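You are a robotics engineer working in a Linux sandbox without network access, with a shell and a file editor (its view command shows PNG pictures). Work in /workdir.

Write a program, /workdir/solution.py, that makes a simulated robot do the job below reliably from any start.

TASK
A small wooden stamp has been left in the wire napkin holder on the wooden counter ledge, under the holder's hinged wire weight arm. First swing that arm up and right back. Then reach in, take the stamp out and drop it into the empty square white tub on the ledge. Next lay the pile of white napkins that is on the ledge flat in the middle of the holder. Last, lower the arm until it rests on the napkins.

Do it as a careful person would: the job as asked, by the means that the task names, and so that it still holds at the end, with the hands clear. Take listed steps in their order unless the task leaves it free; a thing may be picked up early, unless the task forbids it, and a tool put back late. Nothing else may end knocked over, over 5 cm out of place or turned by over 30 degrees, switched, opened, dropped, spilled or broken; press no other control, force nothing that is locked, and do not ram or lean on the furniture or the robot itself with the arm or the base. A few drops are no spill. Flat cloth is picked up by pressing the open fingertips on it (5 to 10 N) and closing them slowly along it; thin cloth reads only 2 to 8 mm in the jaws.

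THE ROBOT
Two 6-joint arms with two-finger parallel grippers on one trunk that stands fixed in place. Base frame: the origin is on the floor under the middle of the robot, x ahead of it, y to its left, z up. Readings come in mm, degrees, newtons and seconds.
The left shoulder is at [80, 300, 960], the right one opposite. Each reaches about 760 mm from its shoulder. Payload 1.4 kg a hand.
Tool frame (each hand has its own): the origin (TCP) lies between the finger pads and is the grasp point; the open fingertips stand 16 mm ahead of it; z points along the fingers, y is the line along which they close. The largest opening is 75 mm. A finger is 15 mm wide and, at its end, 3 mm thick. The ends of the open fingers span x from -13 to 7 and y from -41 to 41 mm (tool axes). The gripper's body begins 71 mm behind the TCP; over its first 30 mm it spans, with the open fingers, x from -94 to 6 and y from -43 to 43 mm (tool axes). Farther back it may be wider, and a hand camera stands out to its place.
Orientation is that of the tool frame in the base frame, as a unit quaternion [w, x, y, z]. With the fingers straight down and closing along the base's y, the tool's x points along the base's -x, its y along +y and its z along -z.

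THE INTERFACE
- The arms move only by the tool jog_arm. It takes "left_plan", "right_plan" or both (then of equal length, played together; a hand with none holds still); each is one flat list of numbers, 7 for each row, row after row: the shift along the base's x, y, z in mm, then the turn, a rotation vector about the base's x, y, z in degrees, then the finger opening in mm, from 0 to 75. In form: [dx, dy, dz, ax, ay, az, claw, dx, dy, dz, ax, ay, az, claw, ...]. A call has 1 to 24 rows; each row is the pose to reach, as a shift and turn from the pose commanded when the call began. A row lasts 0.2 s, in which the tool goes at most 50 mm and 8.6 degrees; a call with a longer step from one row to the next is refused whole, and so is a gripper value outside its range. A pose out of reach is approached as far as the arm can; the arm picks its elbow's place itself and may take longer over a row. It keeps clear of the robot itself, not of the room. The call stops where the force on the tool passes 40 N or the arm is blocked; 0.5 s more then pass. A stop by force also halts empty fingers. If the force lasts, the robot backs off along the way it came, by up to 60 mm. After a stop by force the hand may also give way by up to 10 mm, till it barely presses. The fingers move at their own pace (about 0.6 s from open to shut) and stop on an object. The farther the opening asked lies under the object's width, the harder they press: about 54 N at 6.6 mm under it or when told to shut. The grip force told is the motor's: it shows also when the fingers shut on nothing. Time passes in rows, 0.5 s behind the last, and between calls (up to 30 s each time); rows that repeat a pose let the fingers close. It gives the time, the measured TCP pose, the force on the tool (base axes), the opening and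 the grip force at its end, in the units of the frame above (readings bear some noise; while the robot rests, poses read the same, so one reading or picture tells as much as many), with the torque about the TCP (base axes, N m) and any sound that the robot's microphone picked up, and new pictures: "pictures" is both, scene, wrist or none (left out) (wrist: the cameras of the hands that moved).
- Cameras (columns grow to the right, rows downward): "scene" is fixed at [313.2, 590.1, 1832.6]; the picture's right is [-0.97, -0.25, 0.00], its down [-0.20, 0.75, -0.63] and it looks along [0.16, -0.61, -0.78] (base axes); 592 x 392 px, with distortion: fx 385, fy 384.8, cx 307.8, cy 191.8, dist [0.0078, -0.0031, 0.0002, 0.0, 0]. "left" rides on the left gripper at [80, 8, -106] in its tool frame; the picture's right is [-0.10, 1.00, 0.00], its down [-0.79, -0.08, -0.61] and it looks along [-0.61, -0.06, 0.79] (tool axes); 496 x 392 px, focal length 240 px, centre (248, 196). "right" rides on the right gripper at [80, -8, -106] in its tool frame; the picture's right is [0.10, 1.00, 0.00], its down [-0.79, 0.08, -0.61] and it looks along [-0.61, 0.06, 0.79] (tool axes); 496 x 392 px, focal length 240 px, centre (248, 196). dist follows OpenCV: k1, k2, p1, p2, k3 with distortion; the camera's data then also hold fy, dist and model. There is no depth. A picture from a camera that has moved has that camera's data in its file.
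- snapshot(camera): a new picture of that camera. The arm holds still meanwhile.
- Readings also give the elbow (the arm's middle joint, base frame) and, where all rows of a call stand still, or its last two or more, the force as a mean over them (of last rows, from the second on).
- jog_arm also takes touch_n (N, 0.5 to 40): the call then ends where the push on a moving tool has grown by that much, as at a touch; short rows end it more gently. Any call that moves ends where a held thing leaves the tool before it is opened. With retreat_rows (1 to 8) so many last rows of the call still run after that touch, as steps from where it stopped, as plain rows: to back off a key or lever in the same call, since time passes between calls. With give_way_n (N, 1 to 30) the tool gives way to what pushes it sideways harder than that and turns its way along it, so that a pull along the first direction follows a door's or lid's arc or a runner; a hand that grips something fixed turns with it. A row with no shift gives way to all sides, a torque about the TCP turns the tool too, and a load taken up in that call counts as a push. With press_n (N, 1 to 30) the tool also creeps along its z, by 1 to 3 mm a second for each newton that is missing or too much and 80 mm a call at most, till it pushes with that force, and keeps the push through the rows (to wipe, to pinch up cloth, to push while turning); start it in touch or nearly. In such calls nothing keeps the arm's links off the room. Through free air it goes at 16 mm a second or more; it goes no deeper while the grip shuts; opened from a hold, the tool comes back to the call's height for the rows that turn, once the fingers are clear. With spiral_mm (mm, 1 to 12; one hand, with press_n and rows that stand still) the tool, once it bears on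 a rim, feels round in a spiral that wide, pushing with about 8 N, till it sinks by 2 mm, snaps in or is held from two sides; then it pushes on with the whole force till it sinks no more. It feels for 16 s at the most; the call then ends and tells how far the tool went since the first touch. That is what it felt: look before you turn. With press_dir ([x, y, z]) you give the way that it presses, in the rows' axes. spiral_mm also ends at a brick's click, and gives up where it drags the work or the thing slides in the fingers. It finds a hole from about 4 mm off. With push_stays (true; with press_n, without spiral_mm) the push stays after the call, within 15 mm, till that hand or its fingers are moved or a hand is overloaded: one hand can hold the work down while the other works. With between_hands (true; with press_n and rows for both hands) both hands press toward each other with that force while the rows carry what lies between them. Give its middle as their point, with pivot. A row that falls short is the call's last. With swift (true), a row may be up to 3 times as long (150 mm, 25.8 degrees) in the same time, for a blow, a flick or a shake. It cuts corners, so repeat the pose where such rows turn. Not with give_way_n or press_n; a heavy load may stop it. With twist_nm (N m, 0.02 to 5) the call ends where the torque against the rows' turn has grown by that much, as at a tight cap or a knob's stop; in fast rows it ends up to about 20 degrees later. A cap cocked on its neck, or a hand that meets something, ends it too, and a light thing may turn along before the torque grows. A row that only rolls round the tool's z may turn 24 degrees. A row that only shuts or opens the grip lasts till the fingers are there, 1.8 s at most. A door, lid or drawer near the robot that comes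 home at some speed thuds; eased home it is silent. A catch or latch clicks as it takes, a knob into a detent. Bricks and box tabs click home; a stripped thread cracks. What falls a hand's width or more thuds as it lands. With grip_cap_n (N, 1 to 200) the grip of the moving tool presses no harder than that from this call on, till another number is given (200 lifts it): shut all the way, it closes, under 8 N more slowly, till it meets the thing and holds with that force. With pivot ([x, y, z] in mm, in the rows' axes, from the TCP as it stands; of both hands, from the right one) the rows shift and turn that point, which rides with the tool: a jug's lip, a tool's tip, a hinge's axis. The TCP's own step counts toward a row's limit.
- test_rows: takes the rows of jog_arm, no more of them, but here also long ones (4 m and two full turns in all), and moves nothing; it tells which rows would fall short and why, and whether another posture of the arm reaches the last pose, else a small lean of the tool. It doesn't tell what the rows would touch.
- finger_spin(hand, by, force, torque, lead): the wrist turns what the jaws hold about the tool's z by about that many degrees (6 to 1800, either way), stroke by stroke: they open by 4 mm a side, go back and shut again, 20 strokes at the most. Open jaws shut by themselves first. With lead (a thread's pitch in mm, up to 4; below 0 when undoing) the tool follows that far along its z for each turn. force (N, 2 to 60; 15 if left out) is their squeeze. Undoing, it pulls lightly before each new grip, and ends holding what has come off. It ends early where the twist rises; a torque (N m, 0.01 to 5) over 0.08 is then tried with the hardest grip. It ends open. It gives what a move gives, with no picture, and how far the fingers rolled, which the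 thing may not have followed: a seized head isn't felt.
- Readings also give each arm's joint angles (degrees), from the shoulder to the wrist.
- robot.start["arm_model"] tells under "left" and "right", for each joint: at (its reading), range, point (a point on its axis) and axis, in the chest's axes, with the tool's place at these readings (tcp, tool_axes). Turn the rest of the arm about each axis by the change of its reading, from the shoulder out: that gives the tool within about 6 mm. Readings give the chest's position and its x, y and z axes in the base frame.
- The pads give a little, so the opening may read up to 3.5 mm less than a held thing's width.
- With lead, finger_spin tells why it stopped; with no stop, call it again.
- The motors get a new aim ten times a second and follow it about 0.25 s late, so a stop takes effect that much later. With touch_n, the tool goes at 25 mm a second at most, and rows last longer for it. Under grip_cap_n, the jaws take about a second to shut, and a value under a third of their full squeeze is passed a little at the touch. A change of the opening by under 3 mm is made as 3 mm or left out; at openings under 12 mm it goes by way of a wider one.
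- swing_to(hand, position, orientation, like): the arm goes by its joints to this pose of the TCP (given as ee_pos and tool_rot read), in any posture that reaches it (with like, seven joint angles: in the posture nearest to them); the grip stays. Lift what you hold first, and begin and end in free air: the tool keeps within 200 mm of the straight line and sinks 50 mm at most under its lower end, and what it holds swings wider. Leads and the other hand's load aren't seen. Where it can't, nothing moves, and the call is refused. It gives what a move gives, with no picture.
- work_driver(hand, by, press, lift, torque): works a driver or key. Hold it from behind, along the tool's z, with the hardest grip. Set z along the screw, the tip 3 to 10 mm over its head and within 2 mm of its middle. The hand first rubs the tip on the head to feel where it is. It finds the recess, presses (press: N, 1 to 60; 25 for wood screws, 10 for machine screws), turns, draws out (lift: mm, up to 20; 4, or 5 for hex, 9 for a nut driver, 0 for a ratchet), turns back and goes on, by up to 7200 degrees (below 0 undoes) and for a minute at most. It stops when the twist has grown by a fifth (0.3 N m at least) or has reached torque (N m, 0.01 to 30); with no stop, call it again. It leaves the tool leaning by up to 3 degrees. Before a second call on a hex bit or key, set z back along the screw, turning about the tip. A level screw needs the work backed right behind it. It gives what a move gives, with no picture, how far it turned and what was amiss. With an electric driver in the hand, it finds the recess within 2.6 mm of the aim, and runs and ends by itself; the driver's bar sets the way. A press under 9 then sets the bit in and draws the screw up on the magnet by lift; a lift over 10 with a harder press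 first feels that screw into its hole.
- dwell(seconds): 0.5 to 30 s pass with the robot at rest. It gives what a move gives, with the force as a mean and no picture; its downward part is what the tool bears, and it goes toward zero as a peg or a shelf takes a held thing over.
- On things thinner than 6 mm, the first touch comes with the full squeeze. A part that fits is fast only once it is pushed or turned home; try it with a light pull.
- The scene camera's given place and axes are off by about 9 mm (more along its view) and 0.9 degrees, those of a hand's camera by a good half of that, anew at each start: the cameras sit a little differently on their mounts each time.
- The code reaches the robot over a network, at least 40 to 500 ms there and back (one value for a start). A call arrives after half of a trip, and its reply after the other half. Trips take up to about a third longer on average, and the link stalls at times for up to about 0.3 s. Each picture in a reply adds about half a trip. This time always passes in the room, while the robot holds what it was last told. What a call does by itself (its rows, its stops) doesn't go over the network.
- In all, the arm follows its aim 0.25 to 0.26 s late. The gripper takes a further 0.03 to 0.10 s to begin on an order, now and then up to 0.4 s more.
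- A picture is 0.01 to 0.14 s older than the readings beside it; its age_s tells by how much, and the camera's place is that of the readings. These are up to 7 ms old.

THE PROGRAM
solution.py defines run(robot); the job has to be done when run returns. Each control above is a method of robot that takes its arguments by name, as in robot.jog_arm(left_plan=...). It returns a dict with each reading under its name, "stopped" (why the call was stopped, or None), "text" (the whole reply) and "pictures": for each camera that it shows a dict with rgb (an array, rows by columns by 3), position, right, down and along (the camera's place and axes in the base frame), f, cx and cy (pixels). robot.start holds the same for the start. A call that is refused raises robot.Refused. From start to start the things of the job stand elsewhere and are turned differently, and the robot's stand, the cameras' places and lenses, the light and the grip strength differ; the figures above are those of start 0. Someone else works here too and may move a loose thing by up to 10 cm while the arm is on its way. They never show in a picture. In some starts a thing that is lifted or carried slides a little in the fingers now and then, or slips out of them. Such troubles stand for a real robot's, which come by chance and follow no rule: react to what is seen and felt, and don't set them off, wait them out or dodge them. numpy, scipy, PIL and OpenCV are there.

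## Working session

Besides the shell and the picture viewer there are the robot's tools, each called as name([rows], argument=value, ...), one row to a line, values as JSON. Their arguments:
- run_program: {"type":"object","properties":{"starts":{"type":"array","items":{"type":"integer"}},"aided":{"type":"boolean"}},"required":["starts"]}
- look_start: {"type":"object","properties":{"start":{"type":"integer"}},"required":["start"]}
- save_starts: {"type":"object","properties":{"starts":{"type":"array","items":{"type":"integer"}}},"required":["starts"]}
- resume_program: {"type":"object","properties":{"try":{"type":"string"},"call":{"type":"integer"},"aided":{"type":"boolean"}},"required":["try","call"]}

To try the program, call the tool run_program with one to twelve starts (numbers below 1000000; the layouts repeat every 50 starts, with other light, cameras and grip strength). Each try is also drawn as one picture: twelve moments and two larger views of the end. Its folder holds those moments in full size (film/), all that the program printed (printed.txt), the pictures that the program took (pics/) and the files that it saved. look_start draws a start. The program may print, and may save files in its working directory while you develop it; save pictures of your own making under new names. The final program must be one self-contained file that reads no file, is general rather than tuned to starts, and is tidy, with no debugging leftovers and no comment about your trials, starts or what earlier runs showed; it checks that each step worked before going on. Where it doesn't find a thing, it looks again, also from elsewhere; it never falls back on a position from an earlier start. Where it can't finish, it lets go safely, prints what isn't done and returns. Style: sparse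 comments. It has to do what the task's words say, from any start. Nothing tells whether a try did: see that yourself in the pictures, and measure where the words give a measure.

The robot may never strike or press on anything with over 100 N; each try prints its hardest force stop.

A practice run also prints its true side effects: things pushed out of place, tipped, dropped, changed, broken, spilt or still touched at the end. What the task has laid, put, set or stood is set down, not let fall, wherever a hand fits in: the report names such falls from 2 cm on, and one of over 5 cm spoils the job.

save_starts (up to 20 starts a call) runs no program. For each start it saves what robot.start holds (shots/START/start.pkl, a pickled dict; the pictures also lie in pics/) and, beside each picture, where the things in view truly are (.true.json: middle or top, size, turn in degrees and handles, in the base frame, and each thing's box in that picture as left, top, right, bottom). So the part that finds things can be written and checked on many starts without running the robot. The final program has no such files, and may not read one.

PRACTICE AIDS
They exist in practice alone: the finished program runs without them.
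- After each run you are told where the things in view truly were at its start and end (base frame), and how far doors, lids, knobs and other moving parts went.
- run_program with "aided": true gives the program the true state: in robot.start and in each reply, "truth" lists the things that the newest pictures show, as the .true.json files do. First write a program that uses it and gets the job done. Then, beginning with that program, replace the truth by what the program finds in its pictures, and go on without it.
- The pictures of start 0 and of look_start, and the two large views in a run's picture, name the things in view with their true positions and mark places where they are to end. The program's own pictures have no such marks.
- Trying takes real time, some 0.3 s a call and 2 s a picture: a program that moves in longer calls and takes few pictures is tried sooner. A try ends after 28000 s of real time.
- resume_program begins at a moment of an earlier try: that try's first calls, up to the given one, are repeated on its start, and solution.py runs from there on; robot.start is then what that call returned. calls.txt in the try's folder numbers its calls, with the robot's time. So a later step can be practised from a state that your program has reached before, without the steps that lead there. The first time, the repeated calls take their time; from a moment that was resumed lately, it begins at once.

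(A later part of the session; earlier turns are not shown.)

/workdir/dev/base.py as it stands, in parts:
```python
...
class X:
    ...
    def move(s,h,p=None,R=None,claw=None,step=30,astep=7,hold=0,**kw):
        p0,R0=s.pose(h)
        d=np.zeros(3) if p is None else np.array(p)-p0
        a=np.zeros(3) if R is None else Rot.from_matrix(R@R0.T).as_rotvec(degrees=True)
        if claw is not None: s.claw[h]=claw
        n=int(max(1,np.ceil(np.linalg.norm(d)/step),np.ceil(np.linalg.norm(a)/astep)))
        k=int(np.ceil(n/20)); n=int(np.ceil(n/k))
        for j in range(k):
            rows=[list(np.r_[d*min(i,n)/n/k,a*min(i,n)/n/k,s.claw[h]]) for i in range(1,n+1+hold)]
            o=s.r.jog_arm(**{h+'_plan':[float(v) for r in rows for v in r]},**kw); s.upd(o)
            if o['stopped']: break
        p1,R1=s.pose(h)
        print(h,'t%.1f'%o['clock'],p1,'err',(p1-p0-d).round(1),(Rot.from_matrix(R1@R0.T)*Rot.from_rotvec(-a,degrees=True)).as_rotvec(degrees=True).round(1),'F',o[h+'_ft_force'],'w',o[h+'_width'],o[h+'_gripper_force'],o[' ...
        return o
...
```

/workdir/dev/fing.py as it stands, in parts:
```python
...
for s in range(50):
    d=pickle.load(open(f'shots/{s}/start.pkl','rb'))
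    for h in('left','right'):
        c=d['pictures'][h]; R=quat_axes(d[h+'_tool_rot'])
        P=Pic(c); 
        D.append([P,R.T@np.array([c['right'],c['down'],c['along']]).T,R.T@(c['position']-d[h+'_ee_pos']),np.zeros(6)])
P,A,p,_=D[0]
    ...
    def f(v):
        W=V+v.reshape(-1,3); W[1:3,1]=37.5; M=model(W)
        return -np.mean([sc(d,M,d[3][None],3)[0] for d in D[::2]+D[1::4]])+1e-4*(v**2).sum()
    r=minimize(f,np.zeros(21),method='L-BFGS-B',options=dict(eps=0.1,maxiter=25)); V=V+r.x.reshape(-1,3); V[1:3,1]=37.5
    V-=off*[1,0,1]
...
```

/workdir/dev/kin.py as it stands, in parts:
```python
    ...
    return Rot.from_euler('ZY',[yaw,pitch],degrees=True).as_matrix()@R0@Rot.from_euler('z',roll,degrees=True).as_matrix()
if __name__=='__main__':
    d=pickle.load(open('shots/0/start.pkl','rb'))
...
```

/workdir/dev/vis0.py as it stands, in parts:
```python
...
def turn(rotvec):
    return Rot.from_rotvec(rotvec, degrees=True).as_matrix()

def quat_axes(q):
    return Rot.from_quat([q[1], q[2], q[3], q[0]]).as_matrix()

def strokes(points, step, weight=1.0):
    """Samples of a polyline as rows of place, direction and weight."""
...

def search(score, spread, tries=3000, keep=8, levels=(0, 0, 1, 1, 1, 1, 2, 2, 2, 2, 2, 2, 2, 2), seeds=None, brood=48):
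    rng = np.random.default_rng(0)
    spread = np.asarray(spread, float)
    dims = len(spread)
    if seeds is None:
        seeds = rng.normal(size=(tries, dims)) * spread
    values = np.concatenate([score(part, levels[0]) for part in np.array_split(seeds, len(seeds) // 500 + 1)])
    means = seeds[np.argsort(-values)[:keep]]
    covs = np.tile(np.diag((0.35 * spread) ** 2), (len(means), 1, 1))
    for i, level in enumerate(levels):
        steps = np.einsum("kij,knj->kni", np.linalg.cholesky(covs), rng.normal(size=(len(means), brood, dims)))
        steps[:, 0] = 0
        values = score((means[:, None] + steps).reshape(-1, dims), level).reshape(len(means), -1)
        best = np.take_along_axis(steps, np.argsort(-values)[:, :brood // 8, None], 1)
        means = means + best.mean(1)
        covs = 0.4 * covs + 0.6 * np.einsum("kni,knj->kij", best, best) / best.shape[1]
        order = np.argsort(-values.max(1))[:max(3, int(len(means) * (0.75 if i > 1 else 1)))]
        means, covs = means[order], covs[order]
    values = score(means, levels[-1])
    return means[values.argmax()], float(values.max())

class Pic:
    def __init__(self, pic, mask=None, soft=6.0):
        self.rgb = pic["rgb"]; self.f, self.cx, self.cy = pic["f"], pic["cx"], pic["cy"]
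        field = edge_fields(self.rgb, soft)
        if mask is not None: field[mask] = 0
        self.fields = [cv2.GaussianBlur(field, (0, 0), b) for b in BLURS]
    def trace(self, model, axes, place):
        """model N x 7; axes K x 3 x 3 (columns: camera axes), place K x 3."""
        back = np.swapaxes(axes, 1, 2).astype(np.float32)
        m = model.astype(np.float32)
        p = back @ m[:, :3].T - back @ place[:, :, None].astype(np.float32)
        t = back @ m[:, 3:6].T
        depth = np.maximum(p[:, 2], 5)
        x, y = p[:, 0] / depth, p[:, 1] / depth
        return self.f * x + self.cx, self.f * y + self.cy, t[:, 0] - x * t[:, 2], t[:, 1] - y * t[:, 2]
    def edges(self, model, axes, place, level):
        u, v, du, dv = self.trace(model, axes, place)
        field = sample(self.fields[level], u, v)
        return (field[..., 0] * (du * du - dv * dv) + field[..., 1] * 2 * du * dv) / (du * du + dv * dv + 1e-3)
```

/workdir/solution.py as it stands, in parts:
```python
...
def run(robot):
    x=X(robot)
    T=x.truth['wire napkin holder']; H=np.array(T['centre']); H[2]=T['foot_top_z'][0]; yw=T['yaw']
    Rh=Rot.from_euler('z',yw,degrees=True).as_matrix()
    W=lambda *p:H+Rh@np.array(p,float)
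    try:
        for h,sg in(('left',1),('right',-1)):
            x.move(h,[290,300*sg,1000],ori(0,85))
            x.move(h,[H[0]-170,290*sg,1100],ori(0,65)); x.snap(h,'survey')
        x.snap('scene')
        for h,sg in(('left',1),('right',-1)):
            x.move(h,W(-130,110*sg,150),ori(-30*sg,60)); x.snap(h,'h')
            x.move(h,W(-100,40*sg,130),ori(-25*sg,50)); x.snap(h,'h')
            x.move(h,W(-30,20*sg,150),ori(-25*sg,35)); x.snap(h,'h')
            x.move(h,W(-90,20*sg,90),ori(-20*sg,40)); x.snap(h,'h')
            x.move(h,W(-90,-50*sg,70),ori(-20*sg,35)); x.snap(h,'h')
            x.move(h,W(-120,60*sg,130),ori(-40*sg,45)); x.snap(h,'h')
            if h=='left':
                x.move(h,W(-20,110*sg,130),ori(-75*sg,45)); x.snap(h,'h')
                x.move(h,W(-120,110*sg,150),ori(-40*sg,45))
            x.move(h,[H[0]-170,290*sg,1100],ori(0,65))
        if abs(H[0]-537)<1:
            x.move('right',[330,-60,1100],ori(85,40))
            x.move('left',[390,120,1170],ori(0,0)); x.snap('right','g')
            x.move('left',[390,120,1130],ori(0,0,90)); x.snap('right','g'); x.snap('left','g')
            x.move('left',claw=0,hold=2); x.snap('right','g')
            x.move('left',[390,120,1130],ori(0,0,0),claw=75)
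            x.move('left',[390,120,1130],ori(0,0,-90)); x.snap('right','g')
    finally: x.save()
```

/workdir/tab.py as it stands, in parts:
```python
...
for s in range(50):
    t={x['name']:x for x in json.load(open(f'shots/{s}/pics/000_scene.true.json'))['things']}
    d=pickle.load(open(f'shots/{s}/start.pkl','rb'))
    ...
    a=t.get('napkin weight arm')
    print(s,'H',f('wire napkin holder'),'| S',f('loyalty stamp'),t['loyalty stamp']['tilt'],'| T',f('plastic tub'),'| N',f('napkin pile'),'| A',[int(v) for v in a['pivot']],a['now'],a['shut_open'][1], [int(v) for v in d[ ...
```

View /workdir/pics/a.png

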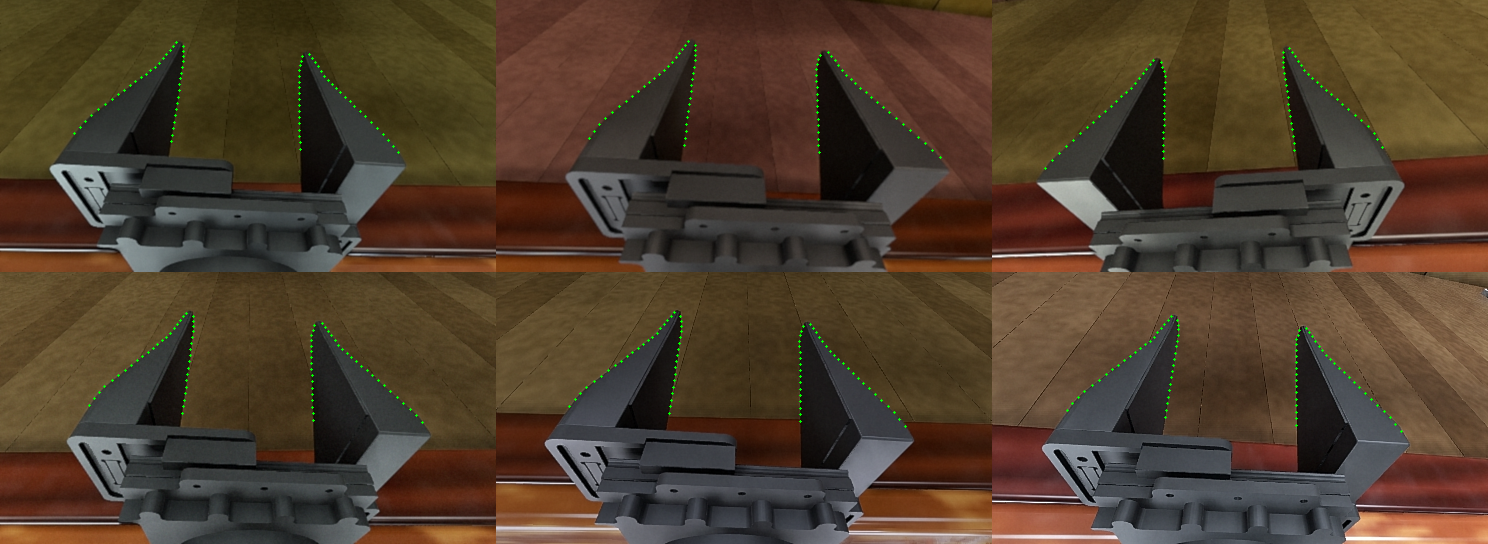

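```bash
cd /workdir; cat >> dev/vis0.py <<'E'

FINGER=np.array([[-41, 38.7, -26.2], [-6.5, 37.5, 14.3], [3.9, 37.5, 14.6], [6.2, 40.0, 13.6], [4.8, 45.3, -10.4], [4.9, 61.2, -48.8], [9.6, 58.6, -61.4]])
def mount(d,h):
    c=d['pictures'][h]; R=quat_axes(d[h+'_tool_rot']); P=Pic(c)
    A=R.T@np.array([c['right'],c['down'],c['along']]).T; p=R.T@(c['position']-d[h+'_ee_pos'])
    M=np.vstack([strokes(FINGER*[1,s,1],4) for s in(1,-1)]); sig=np.array([4,4,7,.5,.5,.5])
    x,v=search(lambda x,l:P.edges(M,A@turn(x[:,3:]),p+x[:,:3]@A.T,l).mean(1)-0.002*((x/sig)**2).sum(1),sig,levels=(0,0,1,1,1,2,2,2,3,3,3,3,3,3,3,3))
    return A@turn(x[3:]),p+A@x[:3]
def hand_mask(A,p,w,c):
    m=np.zeros(c['rgb'].shape[:2],'u1')
    def fill(P):
        q=(P-p)@A; cv2.fillConvexPoly(m,cv2.convexHull((q[:,:2]/q[:,2:]*c['f']+[c['cx'],c['cy']]).astype('i4')),1)
    F=np.vstack([FINGER,[[-70,40,-62],[-70,62,-62]]])-[0,37.5-w/2,0]
    for s in(1,-1): fill(F*[1,s,1])
    fill(np.array([[x,y,z] for x in(9,-90) for y in(-62,62) for z in(-60,-90)]))
    return cv2.dilate(m,np.ones((9,9)))>0
E
cat > dev/hold.py <<'E'
from vis0 import *
import pickle,time,json
from scipy.optimize import minimize
np.set_printoptions(suppress=True,precision=1,linewidth=170)
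def seg(a,b,n,w=1):
    a=np.array(a,float);b=np.array(b,float); return [[*(a+(b-a)*(i+.5)/n),*((b-a)/np.linalg.norm(b-a)),w] for i in range(n)]
def model(m):
    a,b,z,sp,zw,h0,h1,ht,hy,hz,by=m; r=[]
    for s in(1,-1):
        r+=seg((s*a,-b,z),(s*a,b,z),30 if s<0 else 20)+seg((-a,s*b,z),(a,s*b,z),18)
        for i in range(4): r+=seg((-a+4,s*sp*(i+.5),zw),(a-15,s*sp*(i+.5),zw),12)
        r+=seg((a,s*hy,z+3),(a,s*hy,hz-10),5)
        for t in(1,-1):
            rad=(h1-h0)/2; cx=t*(h0+h1)/2
            for e in(h0,h1): r+=seg((t*e,s*by,z+3),(t*e,s*by,ht-rad),7)
            an=np.linspace(0,np.pi,9); P=np.c_[cx+rad*np.cos(an),0*an+s*by,ht-rad+rad*np.sin(an)]
            for p,q in zip(P,P[1:]): r+=seg(p,q,1)
    r+=seg((a,-hy+8,hz),(a,hy-8,hz),4)
    return np.array(r)
m=np.array([75.5,101,12,23.3,12,12,64,89,30,75,101])
def frame(T):
    h=T['wire napkin holder']; H=np.array(h['centre']); H[2]=h['foot_top_z'][0]
    v=np.array(T['tip tin']['centre'])-H; yaw=np.degrees(np.arctan2(v[1],v[0])-np.arctan2(405,137.2))
    return H,turn([0,0,yaw])
if __name__=='__main__':
    D=[]
    for run,s in(('005',0),('007',0),('007',6),('007',21)):
        d=pickle.load(open(f'shots/{s}/start.pkl','rb')); MT={h:mount(d,h) for h in('left','right')}
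        H,Rh=frame({x['name']:x for x in json.load(open(f'shots/{s}/pics/000_scene.true.json'))['things']})
        for e in pickle.load(open(f'runs/{run}_start{s}/log.pkl','rb')):
            h=e['cam']
            if h=='scene' or e['tag'] in('survey','g'): continue
            st=e['state']
            if abs(st[h+'_ee_pos'][1])>250: continue
            D.append(dict(s=s,h=h,P=Pic(e['pic'],hand_mask(*MT[h],st[h+'_width'],e['pic'])),mt=MT[h],p=Rh.T@(st[h+'_ee_pos']-H),R=Rh.T@quat_axes(st[h+'_tool_rot']),q=st[h+'_joint angles']))
    sig=np.array([7,7,7,3,3,3.])
    def cam(d,x):
        R=d['R']@turn(x[:,3:]); return R@d['mt'][0],d['p']+x[:,:3]+R@d['mt'][1]
    def sc(d,M,x,l): return d['P'].edges(M,*cam(d,x),l).mean(1)-0.0007*((x/sig)**2).sum(1)
    for it in range(3):
        M=model(m); t=time.time()
        for d in D:
            d['x'],d['v']=search(lambda x,l:sc(d,M,x,l),sig,keep=16,levels=(1,1,1,1,1,2,2,2,2,2,2,2,2,2,2,2,2,2))
        print(time.time()-t,len(D),np.mean([d['v'] for d in D]))
        def f(v):
            M=model(m+v*np.array([0,1,0,1,1,1,1,1,1,1,1])); return -np.mean([sc(d,M,d['x'][None],2)[0] for d in D])
        r=minimize(f,np.zeros(11),method='L-BFGS-B',options=dict(eps=0.1,maxiter=25)); m=m+r.x; print(m)
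    for d in D: print(d['s'],d['h'],d['p'],d['x'],round(d['v'],2),np.array(d['q']).round().astype(int))
    ims=[]
    for d in sorted(D,key=lambda d:d['v'])[:3]+D[10:40:5]:
        u,v,_,_=d['P'].trace(M,*cam(d,d['x'][None])); im=d['P'].rgb[:,:,::-1].copy()
        for a,b in zip(u[0],v[0]): cv2.circle(im,(int(a),int(b)),0,(0,255,0),-1)
        ims.append(im[260::-1,::-1])
    cv2.imwrite('pics/a.png',cv2.resize(np.vstack([np.hstack(ims[i:i+3]) for i in(0,3,6)]),None,fx=1.25,fy=1.25))
    pickle.dump([(d['P'].rgb,*[a[0] for a in cam(d,d['x'][None])]) for d in D],open('dev/views.pkl','wb'))
E
python3 dev/hold.py
```

```text
1.9047305583953857 49 0.34682046165126906
[ 75.5 101.   12.   23.2  12.3  11.3  63.8  88.8  30.   75.4 101. ]
1.9901213645935059 49 0.3482761471978656
[ 75.5 101.   12.   23.2  12.3  11.3  63.8  88.8  30.   75.4 101. ]
1.9177453517913818 49 0.34828535523354914
[ 75.5 101.   12.   23.2  12.3  11.3  63.8  88.8  30.   75.4 101. ]
0 left [-142.3  150.9  155.9] [-7.3  1.1 -9.1 -0.8 -1.5  3.4] 0.31 [27 10  0 65 74 89 -2]
0 left [-118.7   40.3  123.1] [-2.5  3.2 -8.1 -0.3  0.5  3.5] 0.34 [ 41  18   0  67  58 103  16]
0 left [-113.7    6.1   78.8] [ -2.5   2.8 -10.2  -0.8   0.2   4.3] 0.34 [ 49  14   0  90  29 122  25]
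0 left [-113.7    6.7   78.7] [ -2.    2.9 -10.8  -0.7   0.1   4.1] 0.36 [ 49  14   0  90  29 122  25]
0 left [-104.8  118.9  135.4] [-4.8  1.  -3.8 -0.2  1.2  3.4] 0.39 [ 24  -7   0 105  23  76  -8]
0 right [-146.3 -110.4  155.2] [-8.6 -2.7  7.1 -0.   0.8  1.4] 0.31 [27 10  0 65 74 88 -2]
0 right [-119.2   -1.8  122.9] [-5.4 -2.  -2.2 -1.  -0.2  0.9] 0.41 [ 41  18   0  66  58 103  16]
0 right [-112.    13.3   82.3] [-2.3  0.5 -1.2  0.3  1.1  0.8] 0.4 [ 47  10   0  93  28 120  24]
0 right [-113.    12.1   80.5] [-2.6 -0.  -0.3 -0.3  0.9  0.7] 0.4 [ 47  10   0  94  27 120  24]
0 right [-108.2  -79.8  134.1] [-2.7 -1.9  2.6 -0.7  1.   1. ] 0.34 [ 24  -7   0 105  23  76  -8]
0 left [-130.6  109.9  151.6] [-4.7  5.3 -3.2 -0.1  0.7  2.9] 0.29 [32 18  0 56 76 91  2]
0 left [-100.2   39.5  132.4] [-2.7  1.4 -7.5 -0.9  0.9  3.2] 0.38 [39 22  0 59 60 98 10]
0 left [-33.9  17.2 151.3] [-2.3  5.9 -8.3  1.5 -0.1  3. ] 0.25 [37 24  0 62 40 99  7]
0 left [-83.8  19.6  80.7] [-1.9  4.3 -4.4 -0.1  2.2  3.9] 0.35 [ 42  17   0  83  33 106  14]
0 left [-93.9 -45.4  71.9] [-3.6  6.4 -9.1  0.3  0.6  4.1] 0.33 [ 49  22   0  81  25 114  18]
0 left [-117.6   53.3  124.8] [-3.5  0.7 -8.7 -0.5  0.4  3.5] 0.39 [36  9  0 80 46 87 -2]
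0 left [-27.6 107.5 140.1] [-3.3  0.4 -4.1  0.3  0.3  2. ] 0.38 [ 17  43   0  23  83  54 -46]
0 right [-129.5 -112.1  150.9] [-5.6 -3.5  2.9 -0.8  0.5  1.6] 0.3 [25 14  0 61 75 88 -3]
0 right [-99.2 -38.7 131.8] [-2.2 -3.1  4.2 -0.9  1.9  0.3] 0.4 [34 16  0 68 56 95  6]
0 right [-33.  -18.6 148.9] [-7.   0.2  1.9 -0.3  0.2  0.1] 0.2 [32 19  0 68 39 96  5]
0 right [-84.5 -20.7  87.4] [-4.6 -1.2  1.5 -0.2  1.3  0.3] 0.41 [ 37  10   0  90  31 103  11]
0 right [-93.6  46.2  69.9] [-7.8 -1.9 -2.4 -0.5 -0.1  0.5] 0.34 [ 46  16   0  90  22 111  16]
0 right [-117.4  -55.4  125.8] [-3.3 -2.6  1.2 -0.8  0.4  0.3] 0.38 [30  5  0 85 45 83 -6]
6 left [-132.   112.6  149.7] [-8.4 -5.1  6.3 -0.6 -4.3 -1.9] 0.31 [26  8  0 71 71 89 -3]
6 left [-99.8  36.8 136.9] [-8.5 -3.5 13.7  0.7 -2.3 -1.5] 0.37 [34 11  0 75 54 95  7]
6 left [-32.4  18.3 148.2] [-13.8   2.4   9.6   2.6  -4.8  -1.2] 0.21 [32 14  0 78 34 96  4]
6 left [-84.1  19.2  84.4] [-11.8  -5.9  12.4  -0.1  -2.2  -1.9] 0.36 [ 38   8   0  96  28 103  11]
6 left [-92.8 -46.6  72.8] [-11.1  -6.3  10.2   0.8  -2.5  -2.4] 0.32 [ 46  13   0  95  20 112  16]
6 left [-118.3   57.   121.9] [-6.7 -6.9  9.9 -0.3 -2.7 -0.8] 0.39 [30  1  0 92 43 84 -7]
6 left [-24.1 110.6 141.8] [-3.7 -2.3 12.  -3.6 -1.4  2. ] 0.32 [ 11  37   0  35  84  50 -56]
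6 right [-131.8 -112.4  151.2] [ -6.7 -10.   -2.1   0.1   2.6   1.9] 0.28 [33 16  0 61 74 92  3]
6 right [-97.2 -38.8 134.3] [-6.4 -3.6 -4.   3.2  1.7  0.6] 0.35 [ 40  20   0  64  56 100  11]
6 right [-31.9 -17.6 146.4] [-5.8 -5.9 -9.3  0.4  1.9  1.4] 0.28 [ 38  23   0  66  38 100   8]
6 right [-87.2 -21.9  85.4] [-1.5 -8.7 -8.5  0.6  2.8  1. ] 0.35 [ 44  15   0  86  32 108  16]
6 right [-92.9  46.8  72.5] [  0.3  -7.2 -10.4   1.2   2.3   0.5] 0.35 [ 52  22   0  84  24 115  19]
6 right [-115.3  -54.6  122.7] [-2.5 -5.  -4.6 -0.1  4.6  2.1] 0.36 [37  8  0 84 43 89 -1]
21 left [-128.1  112.8  149.4] [-3.7  0.1  0.2 -1.5 -0.8  0.9] 0.36 [36 26  0 44 79 93  5]
21 left [-101.1   43.2  131.1] [-2.4  2.2  3.7 -0.8  0.2  2. ] 0.44 [ 43  31   0  45  66 101  13]
21 left [-33.1  17.2 154.1] [-10.7  -2.2  -1.8  -1.6  -2.    1. ] 0.24 [ 42  33   0  47  46 103  10]
21 left [-85.6  21.2  78.5] [-2.8 -0.2 -0.2 -1.8 -0.4  1.8] 0.41 [ 46  24   0  73  37 110  17]
21 left [-94.1 -45.4  76.1] [-3.9 -0.4 -0.4 -1.2 -0.8  1.9] 0.42 [ 54  30   0  70  31 117  21]
21 left [-116.    53.3  121.9] [-5.1 -2.4 -1.3 -1.8 -0.6  1.4] 0.42 [41 16  0 72 48 91  1]
21 left [-36.8 103.4 139.8] [-2.3 -1.1 -1.5 -1.6 -0.1  1.7] 0.39 [ 24  46   0  18  79  59 -35]
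21 right [-129.7 -111.6  149.7] [-1.6 -8.5 -0.8  0.7  2.7  3.6] 0.31 [20  7  0 69 74 86 -8]
21 right [-99.7 -37.1 133.2] [ 0.1 -6.7 -2.6  0.8  2.8  3.2] 0.41 [29  8  0 77 54 92  3]
21 right [-31.8 -19.9 150.6] [ 0.  -6.1 -6.5  0.2  2.5  3.5] 0.27 [26 11  0 78 36 91  0]
21 right [-84.4 -19.9  83.2] [-3.3 -7.1 -4.8  1.2  2.4  2.7] 0.37 [32  4  0 98 29 98  8]
21 right [-94.   46.6  73. ] [-1.4 -6.5 -5.4  1.8  1.7  3. ] 0.38 [ 42   9   0  98  20 108  13]
21 right [-118.   -53.1  124.1] [-2.9 -4.5 -4.9  1.3  2.8  3.2] 0.38 [ 24  -1   0  91  46  79 -10]
```

View /workdir/pics/a.png

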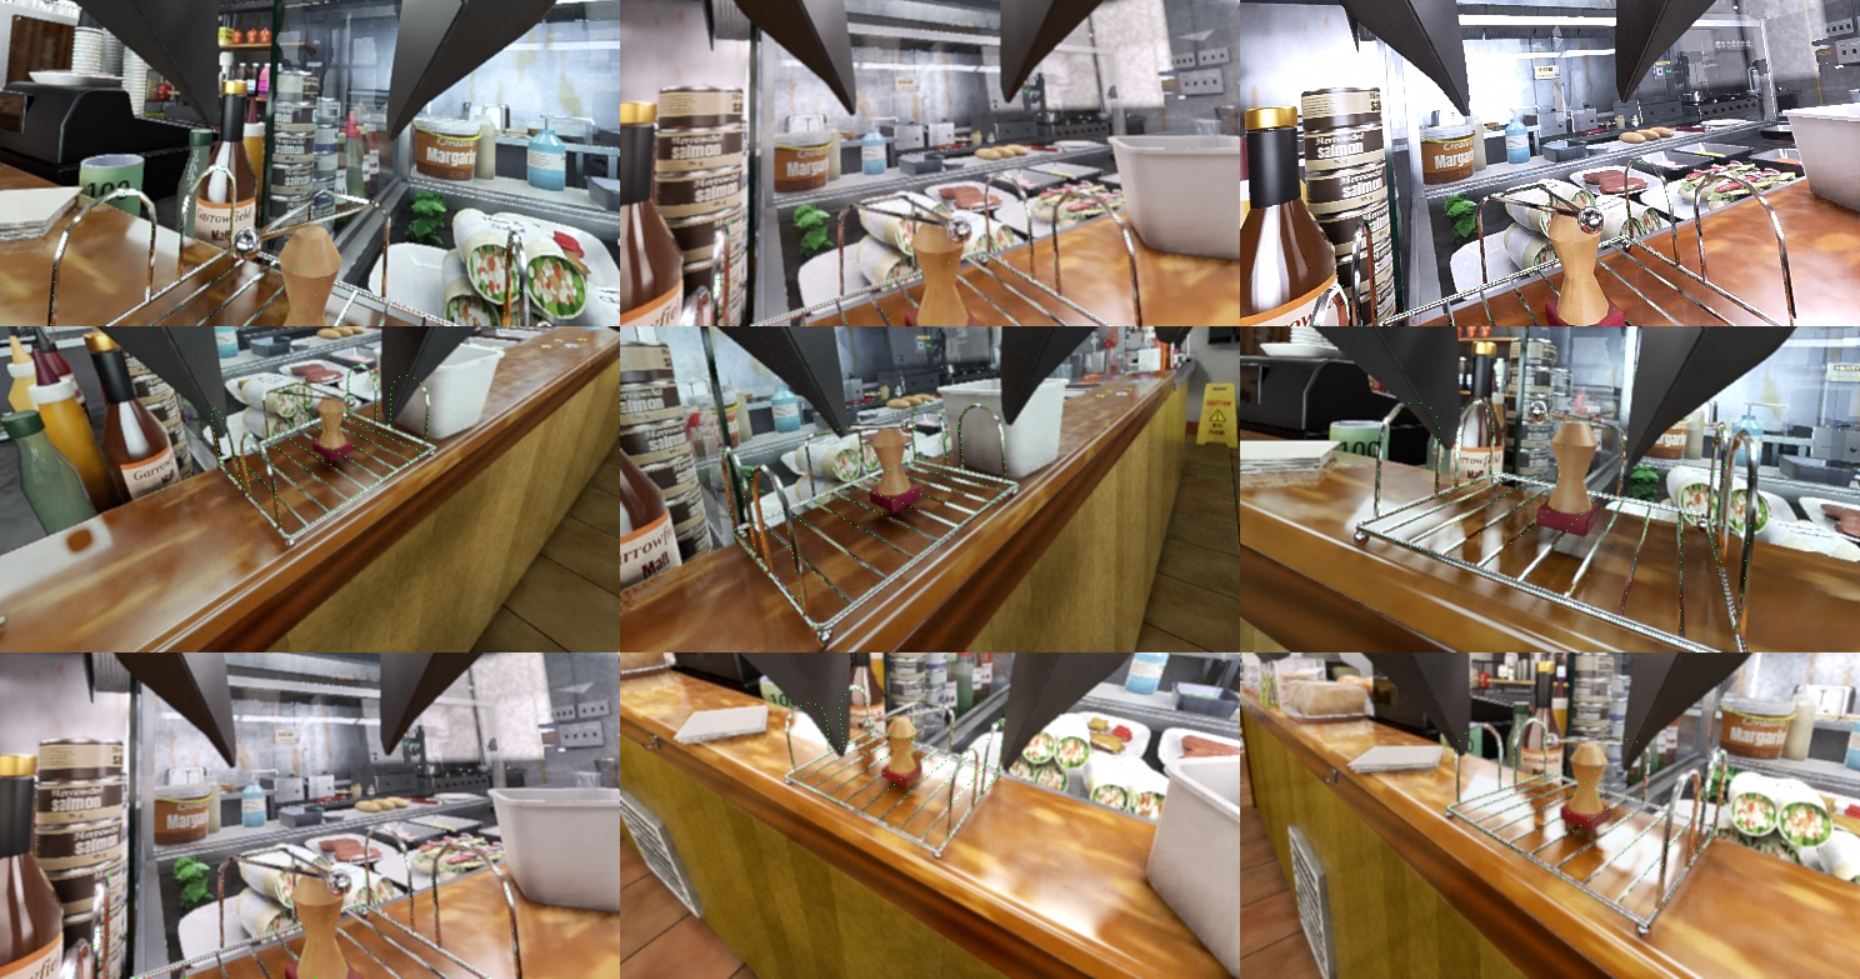

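```bash
cd /workdir; python3 - <<'E'
import re
s=open('dev/vis0.py').read()
a=s.index('def search'); b=s.index('class Pic')
s=s[:a]+'''def search(score, spread, tries=4000, keep=12, levels=(1, 2), seeds=None, brood=96):
    """Best parameters by an evolution strategy from many seeds, coarse to fine."""
    rng = np.random.default_rng(0)
    spread = np.asarray(spread, float)
    dims = len(spread)
    if seeds is None:
        seeds = rng.normal(size=(tries, dims)) * spread
    values = np.concatenate([score(part, levels[0]) for part in np.array_split(seeds, len(seeds) // 500 + 1)])
    means = seeds[np.argsort(-values)[:keep]]
    covs = np.tile(np.diag((0.35 * spread) ** 2), (len(means), 1, 1))
    for i, level in enumerate([*np.repeat(levels, 6), *[levels[-1]] * 20]):
        steps = np.einsum("kij,knj->kni", np.linalg.cholesky(covs), rng.normal(size=(len(means), brood, dims)))
        values = score((means[:, None] + steps).reshape(-1, dims), level).reshape(len(means), -1)
        best = np.take_along_axis(steps, np.argsort(-values)[:, :brood // 8, None], 1)
        means = means + best.mean(1)
        covs = 0.4 * covs + 0.75 * np.einsum("kni,knj->kij", best, best) / best.shape[1]
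        order = np.argsort(-values.max(1))[:max(2, int(len(means) * (0.9 if i > 3 else 1)))]
        means, covs = means[order], covs[order]
    values = score(means, levels[-1])
    return means[values.argmax()], float(values.max())

'''+s[b:]
s=s.replace('levels=(0,0,1,1,1,2,2,2,3,3,3,3,3,3,3,3)','levels=(0,1,2,3)')
open('dev/vis0.py','w').write(s)
s=open('dev/hold.py').read()
s=s.replace('levels=(1,1,1,1,1,2,2,2,2,2,2,2,2,2,2,2,2,2)','levels=(1,2)').replace('0.0007','0.0002')
s+='''    pickle.dump([{k:v for k,v in d.items() if k!='P'} for d in D],open('dev/errs.pkl','wb'))
'''
open('dev/hold.py','w').write(s)
E
python3 dev/hold.py | cut -c1-120
```

```text
5.848948955535889 49 0.34866083038316653
[ 75.5 100.9  12.   23.2  12.3  11.3  64.   88.9  30.   75.3 101. ]
5.196610689163208 49 0.3499140607108944
[ 75.5 100.9  12.   23.2  12.3  11.3  64.   88.9  30.   75.3 101. ]
5.622987747192383 49 0.34991746675894947
[ 75.5 100.9  12.   23.2  12.3  11.3  64.   88.9  30.   75.3 101. ]
0 left [-142.3  150.9  155.9] [-8.2  1.6 -9.9 -0.8 -1.7  3.4] 0.31 [27 10  0 65 74 89 -2]
0 left [-118.7   40.3  123.1] [-2.2  3.2 -8.4 -0.3  0.5  3.5] 0.34 [ 41  18   0  67  58 103  16]
0 left [-113.7    6.1   78.8] [ -2.6   2.8 -10.3  -0.8   0.3   4.3] 0.35 [ 49  14   0  90  29 122  25]
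0 left [-113.7    6.7   78.7] [ -2.    2.9 -10.8  -0.7   0.2   4.1] 0.36 [ 49  14   0  90  29 122  25]
0 left [-104.8  118.9  135.4] [-5.   1.1 -3.8 -0.3  1.2  3.4] 0.39 [ 24  -7   0 105  23  76  -8]
0 right [-146.3 -110.4  155.2] [-9.9 -2.   8.9  0.3  1.1  1.7] 0.31 [27 10  0 65 74 88 -2]
0 right [-119.2   -1.8  122.9] [-3.9  1.4  3.3  0.3  1.6  0.8] 0.42 [ 41  18   0  66  58 103  16]
0 right [-112.    13.3   82.3] [-2.4  0.4 -1.1  0.3  1.2  0.8] 0.4 [ 47  10   0  93  28 120  24]
0 right [-113.    12.1   80.5] [-2.7  0.6 -0.2  0.1  1.   0.8] 0.4 [ 47  10   0  94  27 120  24]
0 right [-108.2  -79.8  134.1] [-2.6 -1.9  2.3 -0.7  1.   1. ] 0.34 [ 24  -7   0 105  23  76  -8]
0 left [-130.6  109.9  151.6] [-7.1  6.  -3.1 -0.4  0.2  3.1] 0.29 [32 18  0 56 76 91  2]
0 left [-100.2   39.5  132.4] [-2.9  1.4 -7.5 -0.9  0.9  3.2] 0.39 [39 22  0 59 60 98 10]
0 left [-33.9  17.2 151.3] [-2.1  6.1 -8.4  1.6  0.   2.9] 0.25 [37 24  0 62 40 99  7]
0 left [-83.8  19.6  80.7] [-2.   4.3 -4.4 -0.1  2.4  3.9] 0.35 [ 42  17   0  83  33 106  14]
0 left [-93.9 -45.4  71.9] [-3.7  6.6 -9.2  0.3  0.7  4.2] 0.33 [ 49  22   0  81  25 114  18]
0 left [-117.6   53.3  124.8] [-3.4  0.6 -8.9 -0.5  0.4  3.5] 0.39 [36  9  0 80 46 87 -2]
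0 left [-27.6 107.5 140.1] [-3.4  0.6 -4.   0.3  0.5  2. ] 0.38 [ 17  43   0  23  83  54 -46]
0 right [-129.5 -112.1  150.9] [-6.  -3.5  3.1 -0.7  0.5  1.8] 0.3 [25 14  0 61 75 88 -3]
0 right [-99.2 -38.7 131.8] [-2.4 -3.1  4.2 -0.8  1.9  0.4] 0.4 [34 16  0 68 56 95  6]
0 right [-33.  -18.6 148.9] [-7.6  0.7  1.8  0.   0.1  0.2] 0.2 [32 19  0 68 39 96  5]
0 right [-84.5 -20.7  87.4] [-4.6 -1.2  1.5 -0.1  1.3  0.4] 0.41 [ 37  10   0  90  31 103  11]
0 right [-93.6  46.2  69.9] [-8.  -1.7 -2.4 -0.4 -0.   0.5] 0.34 [ 46  16   0  90  22 111  16]
0 right [-117.4  -55.4  125.8] [-3.6 -2.6  1.5 -0.7  0.5  0.4] 0.38 [30  5  0 85 45 83 -6]
6 left [-132.   112.6  149.7] [-11.1  -5.4   6.7  -1.1  -4.7  -1.8] 0.32 [26  8  0 71 71 89 -3]
6 left [-99.8  36.8 136.9] [-8.8 -3.9 13.9  0.5 -2.3 -1.6] 0.37 [34 11  0 75 54 95  7]
6 left [-32.4  18.3 148.2] [-15.5  -1.5  10.    1.   -4.9  -1.4] 0.21 [32 14  0 78 34 96  4]
6 left [-84.1  19.2  84.4] [-12.   -6.1  12.3  -0.2  -2.2  -1.9] 0.36 [ 38   8   0  96  28 103  11]
6 left [-92.8 -46.6  72.8] [-11.1  -6.5  10.1   0.7  -2.6  -2.5] 0.32 [ 46  13   0  95  20 112  16]
6 left [-118.3   57.   121.9] [-10.6  -7.4   8.7  -0.9  -3.3  -1.1] 0.39 [30  1  0 92 43 84 -7]
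6 left [-24.1 110.6 141.8] [-3.8 -2.2 12.1 -3.7 -1.4  2. ] 0.33 [ 11  37   0  35  84  50 -56]
6 right [-131.8 -112.4  151.2] [ -6.5 -10.1  -2.1   0.    2.7   1.9] 0.28 [33 16  0 61 74 92  3]
6 right [-97.2 -38.8 134.3] [-6.6 -3.5 -4.1  3.2  1.7  0.6] 0.35 [ 40  20   0  64  56 100  11]
6 right [-31.9 -17.6 146.4] [ -4.2  -6.4 -10.2   0.1   1.8   1.5] 0.28 [ 38  23   0  66  38 100   8]
6 right [-87.2 -21.9  85.4] [-1.3 -8.6 -8.5  0.6  2.8  1.1] 0.36 [ 44  15   0  86  32 108  16]
6 right [-92.9  46.8  72.5] [  0.3  -7.2 -10.4   1.2   2.4   0.6] 0.35 [ 52  22   0  84  24 115  19]
6 right [-115.3  -54.6  122.7] [-1.2 -7.3 -6.9 -0.8  3.9  2. ] 0.36 [37  8  0 84 43 89 -1]
21 left [-128.1  112.8  149.4] [-3.8  0.3  0.  -1.4 -0.7  0.9] 0.36 [36 26  0 44 79 93  5]
21 left [-101.1   43.2  131.1] [-2.5  2.1  3.7 -0.8  0.3  2.1] 0.44 [ 43  31   0  45  66 101  13]
21 left [-33.1  17.2 154.1] [-11.   -2.2  -2.1  -1.6  -2.1   1.2] 0.24 [ 42  33   0  47  46 103  10]
21 left [-85.6  21.2  78.5] [-3.5  0.2 -2.8 -1.7 -1.4  1.7] 0.41 [ 46  24   0  73  37 110  17]
21 left [-94.1 -45.4  76.1] [-3.8 -0.4 -0.4 -1.2 -0.7  2. ] 0.42 [ 54  30   0  70  31 117  21]
21 left [-116.    53.3  121.9] [-5.1 -2.4 -1.3 -1.8 -0.5  1.5] 0.42 [41 16  0 72 48 91  1]
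21 left [-36.8 103.4 139.8] [-2.4 -1.3 -1.6 -1.7 -0.   1.9] 0.39 [ 24  46   0  18  79  59 -35]
21 right [-129.7 -111.6  149.7] [-1.3 -8.5 -0.9  0.6  2.8  3.6] 0.31 [20  7  0 69 74 86 -8]
21 right [-99.7 -37.1 133.2] [ 0.1 -6.7 -2.6  0.8  2.8  3.2] 0.42 [29  8  0 77 54 92  3]
21 right [-31.8 -19.9 150.6] [ 0.  -6.2 -6.5  0.2  2.5  3.5] 0.27 [26 11  0 78 36 91  0]
21 right [-84.4 -19.9  83.2] [-3.4 -7.1 -4.8  1.2  2.5  2.8] 0.37 [32  4  0 98 29 98  8]
21 right [-94.   46.6  73. ] [-1.5 -6.6 -5.5  1.8  1.6  3. ] 0.38 [ 42   9   0  98  20 108  13]
21 right [-118.   -53.1  124.1] [-3.6 -4.6 -4.6  1.4  2.8  3.3] 0.39 [ 24  -1   0  91  46  79 -10]
```

```bash
cd /workdir; python3 - <<'E'
s=open('dev/hold.py').read()
s=s.replace("a,b,z,sp,zw,h0,h1,ht,hy,hz,by=m","a,b,z,sp,zw,h0,h1,ht,hy,hz,by,r0,r1,r2,r3=m")
s=s.replace("30 if s<0 else 20)","30 if s<0 else 20,r0)").replace("z),18)","z),18,r0)").replace("zw),12)","zw),12,r1)").replace("hz-10),5)","hz-10),5,r3)").replace("ht-rad),7)","ht-rad),7,r2)").replace("seg(p,q,1)","seg(p,q,1,r2)").replace("hz),4)","hz),4,r3)")
s=s.replace("m=np.array([75.5,101,12,23.3,12,12,64,89,30,75,101])","""m=np.array([75.5,101,12,23.2,12.3,11.3,64,89,30,75.3,101,1.8,1.3,1.5,1.3])
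def sides(M,eye):
    n=np.cross(M[:,3:6],M[:,:3]-eye); n*=M[:,6:]/np.linalg.norm(n,axis=1)[:,None]
    A=M.copy();B=M.copy();A[:,:3]+=n;B[:,:3]-=n; return np.vstack([A,B])""")
s=s.replace("return d['P'].edges(M,","return d['P'].edges(sides(M,d['p']+d['R']@d['mt'][1]),")
s=s.replace("[0,1,0,1,1,1,1,1,1,1,1]","[0,1,0]+[1]*12").replace("np.zeros(11)","np.zeros(15)").replace("levels=(1,2)","levels=(1,2,3)").replace("[None],2)","[None],3)")
s=s.replace("q=st[h+'_joint angles']","q=st[h+'_joint angles'],F=st[h+'_ft_force'],Mo=st[h+'_moment'],Rh=Rh").replace("np.array(d['q']).round().astype(int))","d['F'],d['Mo'])")
open('dev/hold.py','w').write(s)
E
python3 dev/hold.py | cut -c1-140
```

```text
12.155868768692017 49 0.35278117752905724
[ 75.5 100.9  12.   23.1  12.2  11.3  63.9  88.5  30.1  75.6 100.9   1.5   1.    1.2   0.9]
11.912586212158203 49 0.3594294459696643
[ 75.5 100.9  12.   23.1  12.2  11.3  63.9  88.5  30.1  75.6 100.9   1.5   1.    1.2   0.9]
10.98123574256897 49 0.35944799040428277
[ 75.5 100.9  12.   23.1  12.2  11.3  63.9  88.5  30.1  75.6 100.9   1.5   1.    1.2   0.9]
0 left [-142.3  150.9  155.9] [ -8.    0.3 -10.2  -1.3  -1.8   3.5] 0.33 [1.8, -1.2, 2.4] [0.04, 0.12, 0.08]
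0 left [-118.7   40.3  123.1] [-1.1  5.  -6.3  0.3  1.   3.7] 0.36 [-4.0, 5.4, -3.9] [0.01, 0.07, -0.08]
0 left [-113.7    6.1   78.8] [-0.8  4.5 -7.9 -0.3  1.3  4.1] 0.36 [2.5, -2.7, 2.5] [0.12, 0.12, -0.11]
0 left [-113.7    6.7   78.7] [-0.7  4.7 -8.2 -0.   1.4  4.1] 0.36 [1.4, -2.6, 0.3] [0.0, 0.07, 0.01]
0 left [-104.8  118.9  135.4] [-2.5  1.6 -5.4  0.3  0.8  3.1] 0.4 [4.4, -2.3, 1.8] [-0.07, -0.1, 0.1]
0 right [-146.3 -110.4  155.2] [-7.5 -0.9  6.1  0.4  0.7  1.4] 0.33 [-4.0, -3.1, -4.5] [0.02, -0.03, -0.05]
0 right [-119.2   -1.8  122.9] [-5.  -1.8  0.6 -0.7  0.7  0.8] 0.44 [-5.4, -5.4, -6.6] [-0.06, 0.03, 0.09]
0 right [-112.    13.3   82.3] [-4.5 -1.5 -2.4 -0.3  0.6  0.7] 0.42 [5.4, 5.1, 2.9] [-0.12, 0.07, 0.1]
0 right [-113.    12.1   80.5] [-5.1 -1.2 -1.5 -0.6  0.5  0.7] 0.42 [2.1, 1.8, 0.5] [-0.07, -0.01, -0.01]
0 right [-108.2  -79.8  134.1] [-5.7 -0.6  1.5  0.1  0.7  0.7] 0.34 [0.2, 0.3, -1.3] [0.05, -0.05, -0.11]
0 left [-130.6  109.9  151.6] [-0.2  4.8 -4.2  0.6  1.   3.2] 0.31 [-5.3, 5.4, -6.2] [-0.08, -0.04, -0.02]
0 left [-100.2   39.5  132.4] [ 0.1  4.2 -6.4  0.3  1.3  3.7] 0.4 [4.4, -4.6, 4.9] [0.12, 0.07, -0.03]
0 left [-33.9  17.2 151.3] [-1.7  2.1 -5.6  0.8  1.5  3.7] 0.24 [-3.5, 1.1, -0.9] [-0.06, 0.08, 0.04]
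0 left [-83.8  19.6  80.7] [-1.4  4.6 -6.6 -0.1  1.8  3.7] 0.37 [5.8, -4.5, 3.0] [0.08, 0.1, -0.06]
0 left [-93.9 -45.4  71.9] [-0.9  5.2 -8.1  0.1  1.6  3.9] 0.34 [-3.6, 5.2, -2.9] [0.09, 0.05, -0.06]
0 left [-117.6   53.3  124.8] [-2.4  3.8 -4.5  0.7  1.5  3.4] 0.41 [0.0, -0.2, -3.4] [-0.04, -0.05, 0.12]
0 left [-27.6 107.5 140.1] [-3.2  0.8 -6.8  0.3 -0.4  2. ] 0.39 [0.0, -0.5, -1.2] [0.05, 0.01, 0.08]
0 right [-129.5 -112.1  150.9] [-6.1 -2.3  3.3 -0.5  0.7  1.8] 0.31 [-5.8, -3.5, -6.2] [-0.02, 0.01, -0.05]
0 right [-99.2 -38.7 131.8] [-4.5 -2.2  2.2 -0.4  1.2  0.7] 0.4 [5.2, 2.3, 3.6] [-0.1, 0.11, 0.06]
0 right [-33.  -18.6 148.9] [-6.5  1.6  0.3 -0.1  0.4  0.3] 0.2 [-5.3, -2.7, -3.9] [-0.01, 0.1, -0.03]
0 right [-84.5 -20.7  87.4] [-3.1 -2.6 -1.4 -1.   0.5  0.8] 0.39 [5.0, 3.4, 2.8] [-0.1, 0.1, 0.07]
0 right [-93.6  46.2  69.9] [-5.5 -1.4 -1.3 -0.4  0.7  0.8] 0.35 [1.4, 0.3, 0.2] [-0.12, 0.14, 0.01]
0 right [-117.4  -55.4  125.8] [-6.  -0.9 -0.3  0.   0.2  0.2] 0.4 [-0.2, 0.3, -3.3] [0.07, -0.1, -0.07]
6 left [-132.   112.6  149.7] [-9.  -3.5  6.8 -0.6 -4.7 -1.9] 0.33 [1.9, 0.1, 1.3] [0.06, 0.11, 0.04]
6 left [-99.8  36.8 136.9] [-9.1 -5.1 11.7  0.4 -2.6 -1.5] 0.39 [-0.4, 0.6, 1.8] [0.05, 0.11, -0.11]
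6 left [-32.4  18.3 148.2] [-13.3   1.3   8.6   2.3  -5.3  -1.3] 0.21 [2.2, -3.3, 3.5] [0.07, 0.07, 0.0]
6 left [-84.1  19.2  84.4] [-11.2  -5.3  10.    0.2  -2.7  -2.1] 0.37 [5.4, -3.1, 2.3] [0.03, 0.1, -0.09]
6 left [-92.8 -46.6  72.8] [-12.9  -5.7   9.2   0.9  -2.7  -2.7] 0.33 [1.5, -0.4, 1.3] [0.12, 0.09, 0.03]
6 left [-118.3   57.   121.9] [-10.   -5.7  11.1  -0.6  -2.6  -1. ] 0.41 [0.2, -1.8, -1.8] [0.01, -0.07, 0.12]
6 left [-24.1 110.6 141.8] [-3.5 -3.2  7.9 -3.8 -2.5  1.6] 0.33 [-6.8, -0.6, -4.8] [0.09, -0.03, 0.08]
6 right [-131.8 -112.4  151.2] [-4.7 -7.9 -3.6  0.4  2.6  1.9] 0.29 [-6.7, -5.4, -7.3] [0.03, 0.03, 0.02]
6 right [-97.2 -38.8 134.3] [-3.4 -7.  -2.2  1.1  3.9  1.7] 0.36 [1.3, 0.8, 4.6] [-0.06, 0.11, 0.14]
6 right [-31.9 -17.6 146.4] [ -5.   -5.3 -10.9   0.3   1.8   1.5] 0.28 [-5.7, -4.1, -3.8] [0.02, 0.03, -0.04]
6 right [-87.2 -21.9  85.4] [-2.1 -7.  -9.5  1.   2.8  1.1] 0.37 [4.1, 4.2, 3.4] [-0.07, 0.11, 0.1]
6 right [-92.9  46.8  72.5] [ -0.8  -6.8 -11.3   1.5   2.3   0.9] 0.35 [-0.5, -2.8, -0.1] [-0.15, 0.11, 0.13]
6 right [-115.3  -54.6  122.7] [-4.7 -6.  -5.8 -0.2  3.9  2. ] 0.36 [-0.8, 0.6, -4.1] [0.05, -0.11, -0.1]
21 left [-128.1  112.8  149.4] [-3.3  0.3  1.  -1.6 -0.7  1.2] 0.37 [3.3, -1.8, 2.1] [-0.01, 0.01, 0.06]
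21 left [-101.1   43.2  131.1] [-3.   0.3  2.1 -1.2  0.   1.9] 0.45 [-7.7, 7.2, -7.8] [0.03, 0.04, -0.07]
21 left [-33.1  17.2 154.1] [-6.8 -2.3 -0.  -1.  -0.9  1.7] 0.25 [-2.1, 0.7, -0.1] [-0.01, 0.14, 0.02]
21 left [-85.6  21.2  78.5] [-4.2  0.6 -0.8 -1.6 -0.7  1.7] 0.42 [5.5, -5.0, 1.9] [0.06, 0.06, -0.1]
21 left [-94.1 -45.4  76.1] [-5.6 -0.2 -1.  -1.2 -0.8  1.9] 0.43 [-4.7, 8.1, -2.8] [-0.01, 0.02, -0.05]
21 left [-116.    53.3  121.9] [-3.5 -0.6  0.9 -1.2  0.2  1.7] 0.44 [0.0, -0.9, -2.5] [-0.05, -0.03, 0.07]
21 left [-36.8 103.4 139.8] [-0.2 -2.2 -0.6 -1.   0.7  1.5] 0.39 [-3.8, 1.2, -1.3] [0.0, -0.08, 0.09]
21 right [-129.7 -111.6  149.7] [-6.3 -6.3  3.6  2.1  3.1  3.8] 0.33 [-4.8, -3.2, -5.0] [-0.04, 0.03, 0.04]
21 right [-99.7 -37.1 133.2] [-0.4 -8.1 -4.   0.4  2.3  3.1] 0.42 [2.0, 0.6, 3.2] [-0.04, 0.07, 0.05]
21 right [-31.8 -19.9 150.6] [-3.4 -3.8 -6.9  1.2  1.9  3.2] 0.27 [-5.8, -2.0, -2.3] [-0.04, 0.05, -0.06]
21 right [-84.4 -19.9  83.2] [-0.8 -6.1 -7.1  1.   2.1  2.8] 0.38 [0.9, -0.7, -0.6] [-0.02, -0.03, 0.11]
21 right [-94.   46.6  73. ] [-1.  -5.5 -6.7  2.1  1.6  2.9] 0.39 [1.6, -0.1, 0.5] [-0.08, 0.11, 0.11]
21 right [-118.   -53.1  124.1] [-2.6 -4.6 -7.8  1.   2.3  3.5] 0.4 [-2.9, 0.2, -4.2] [0.05, -0.08, -0.1]
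```

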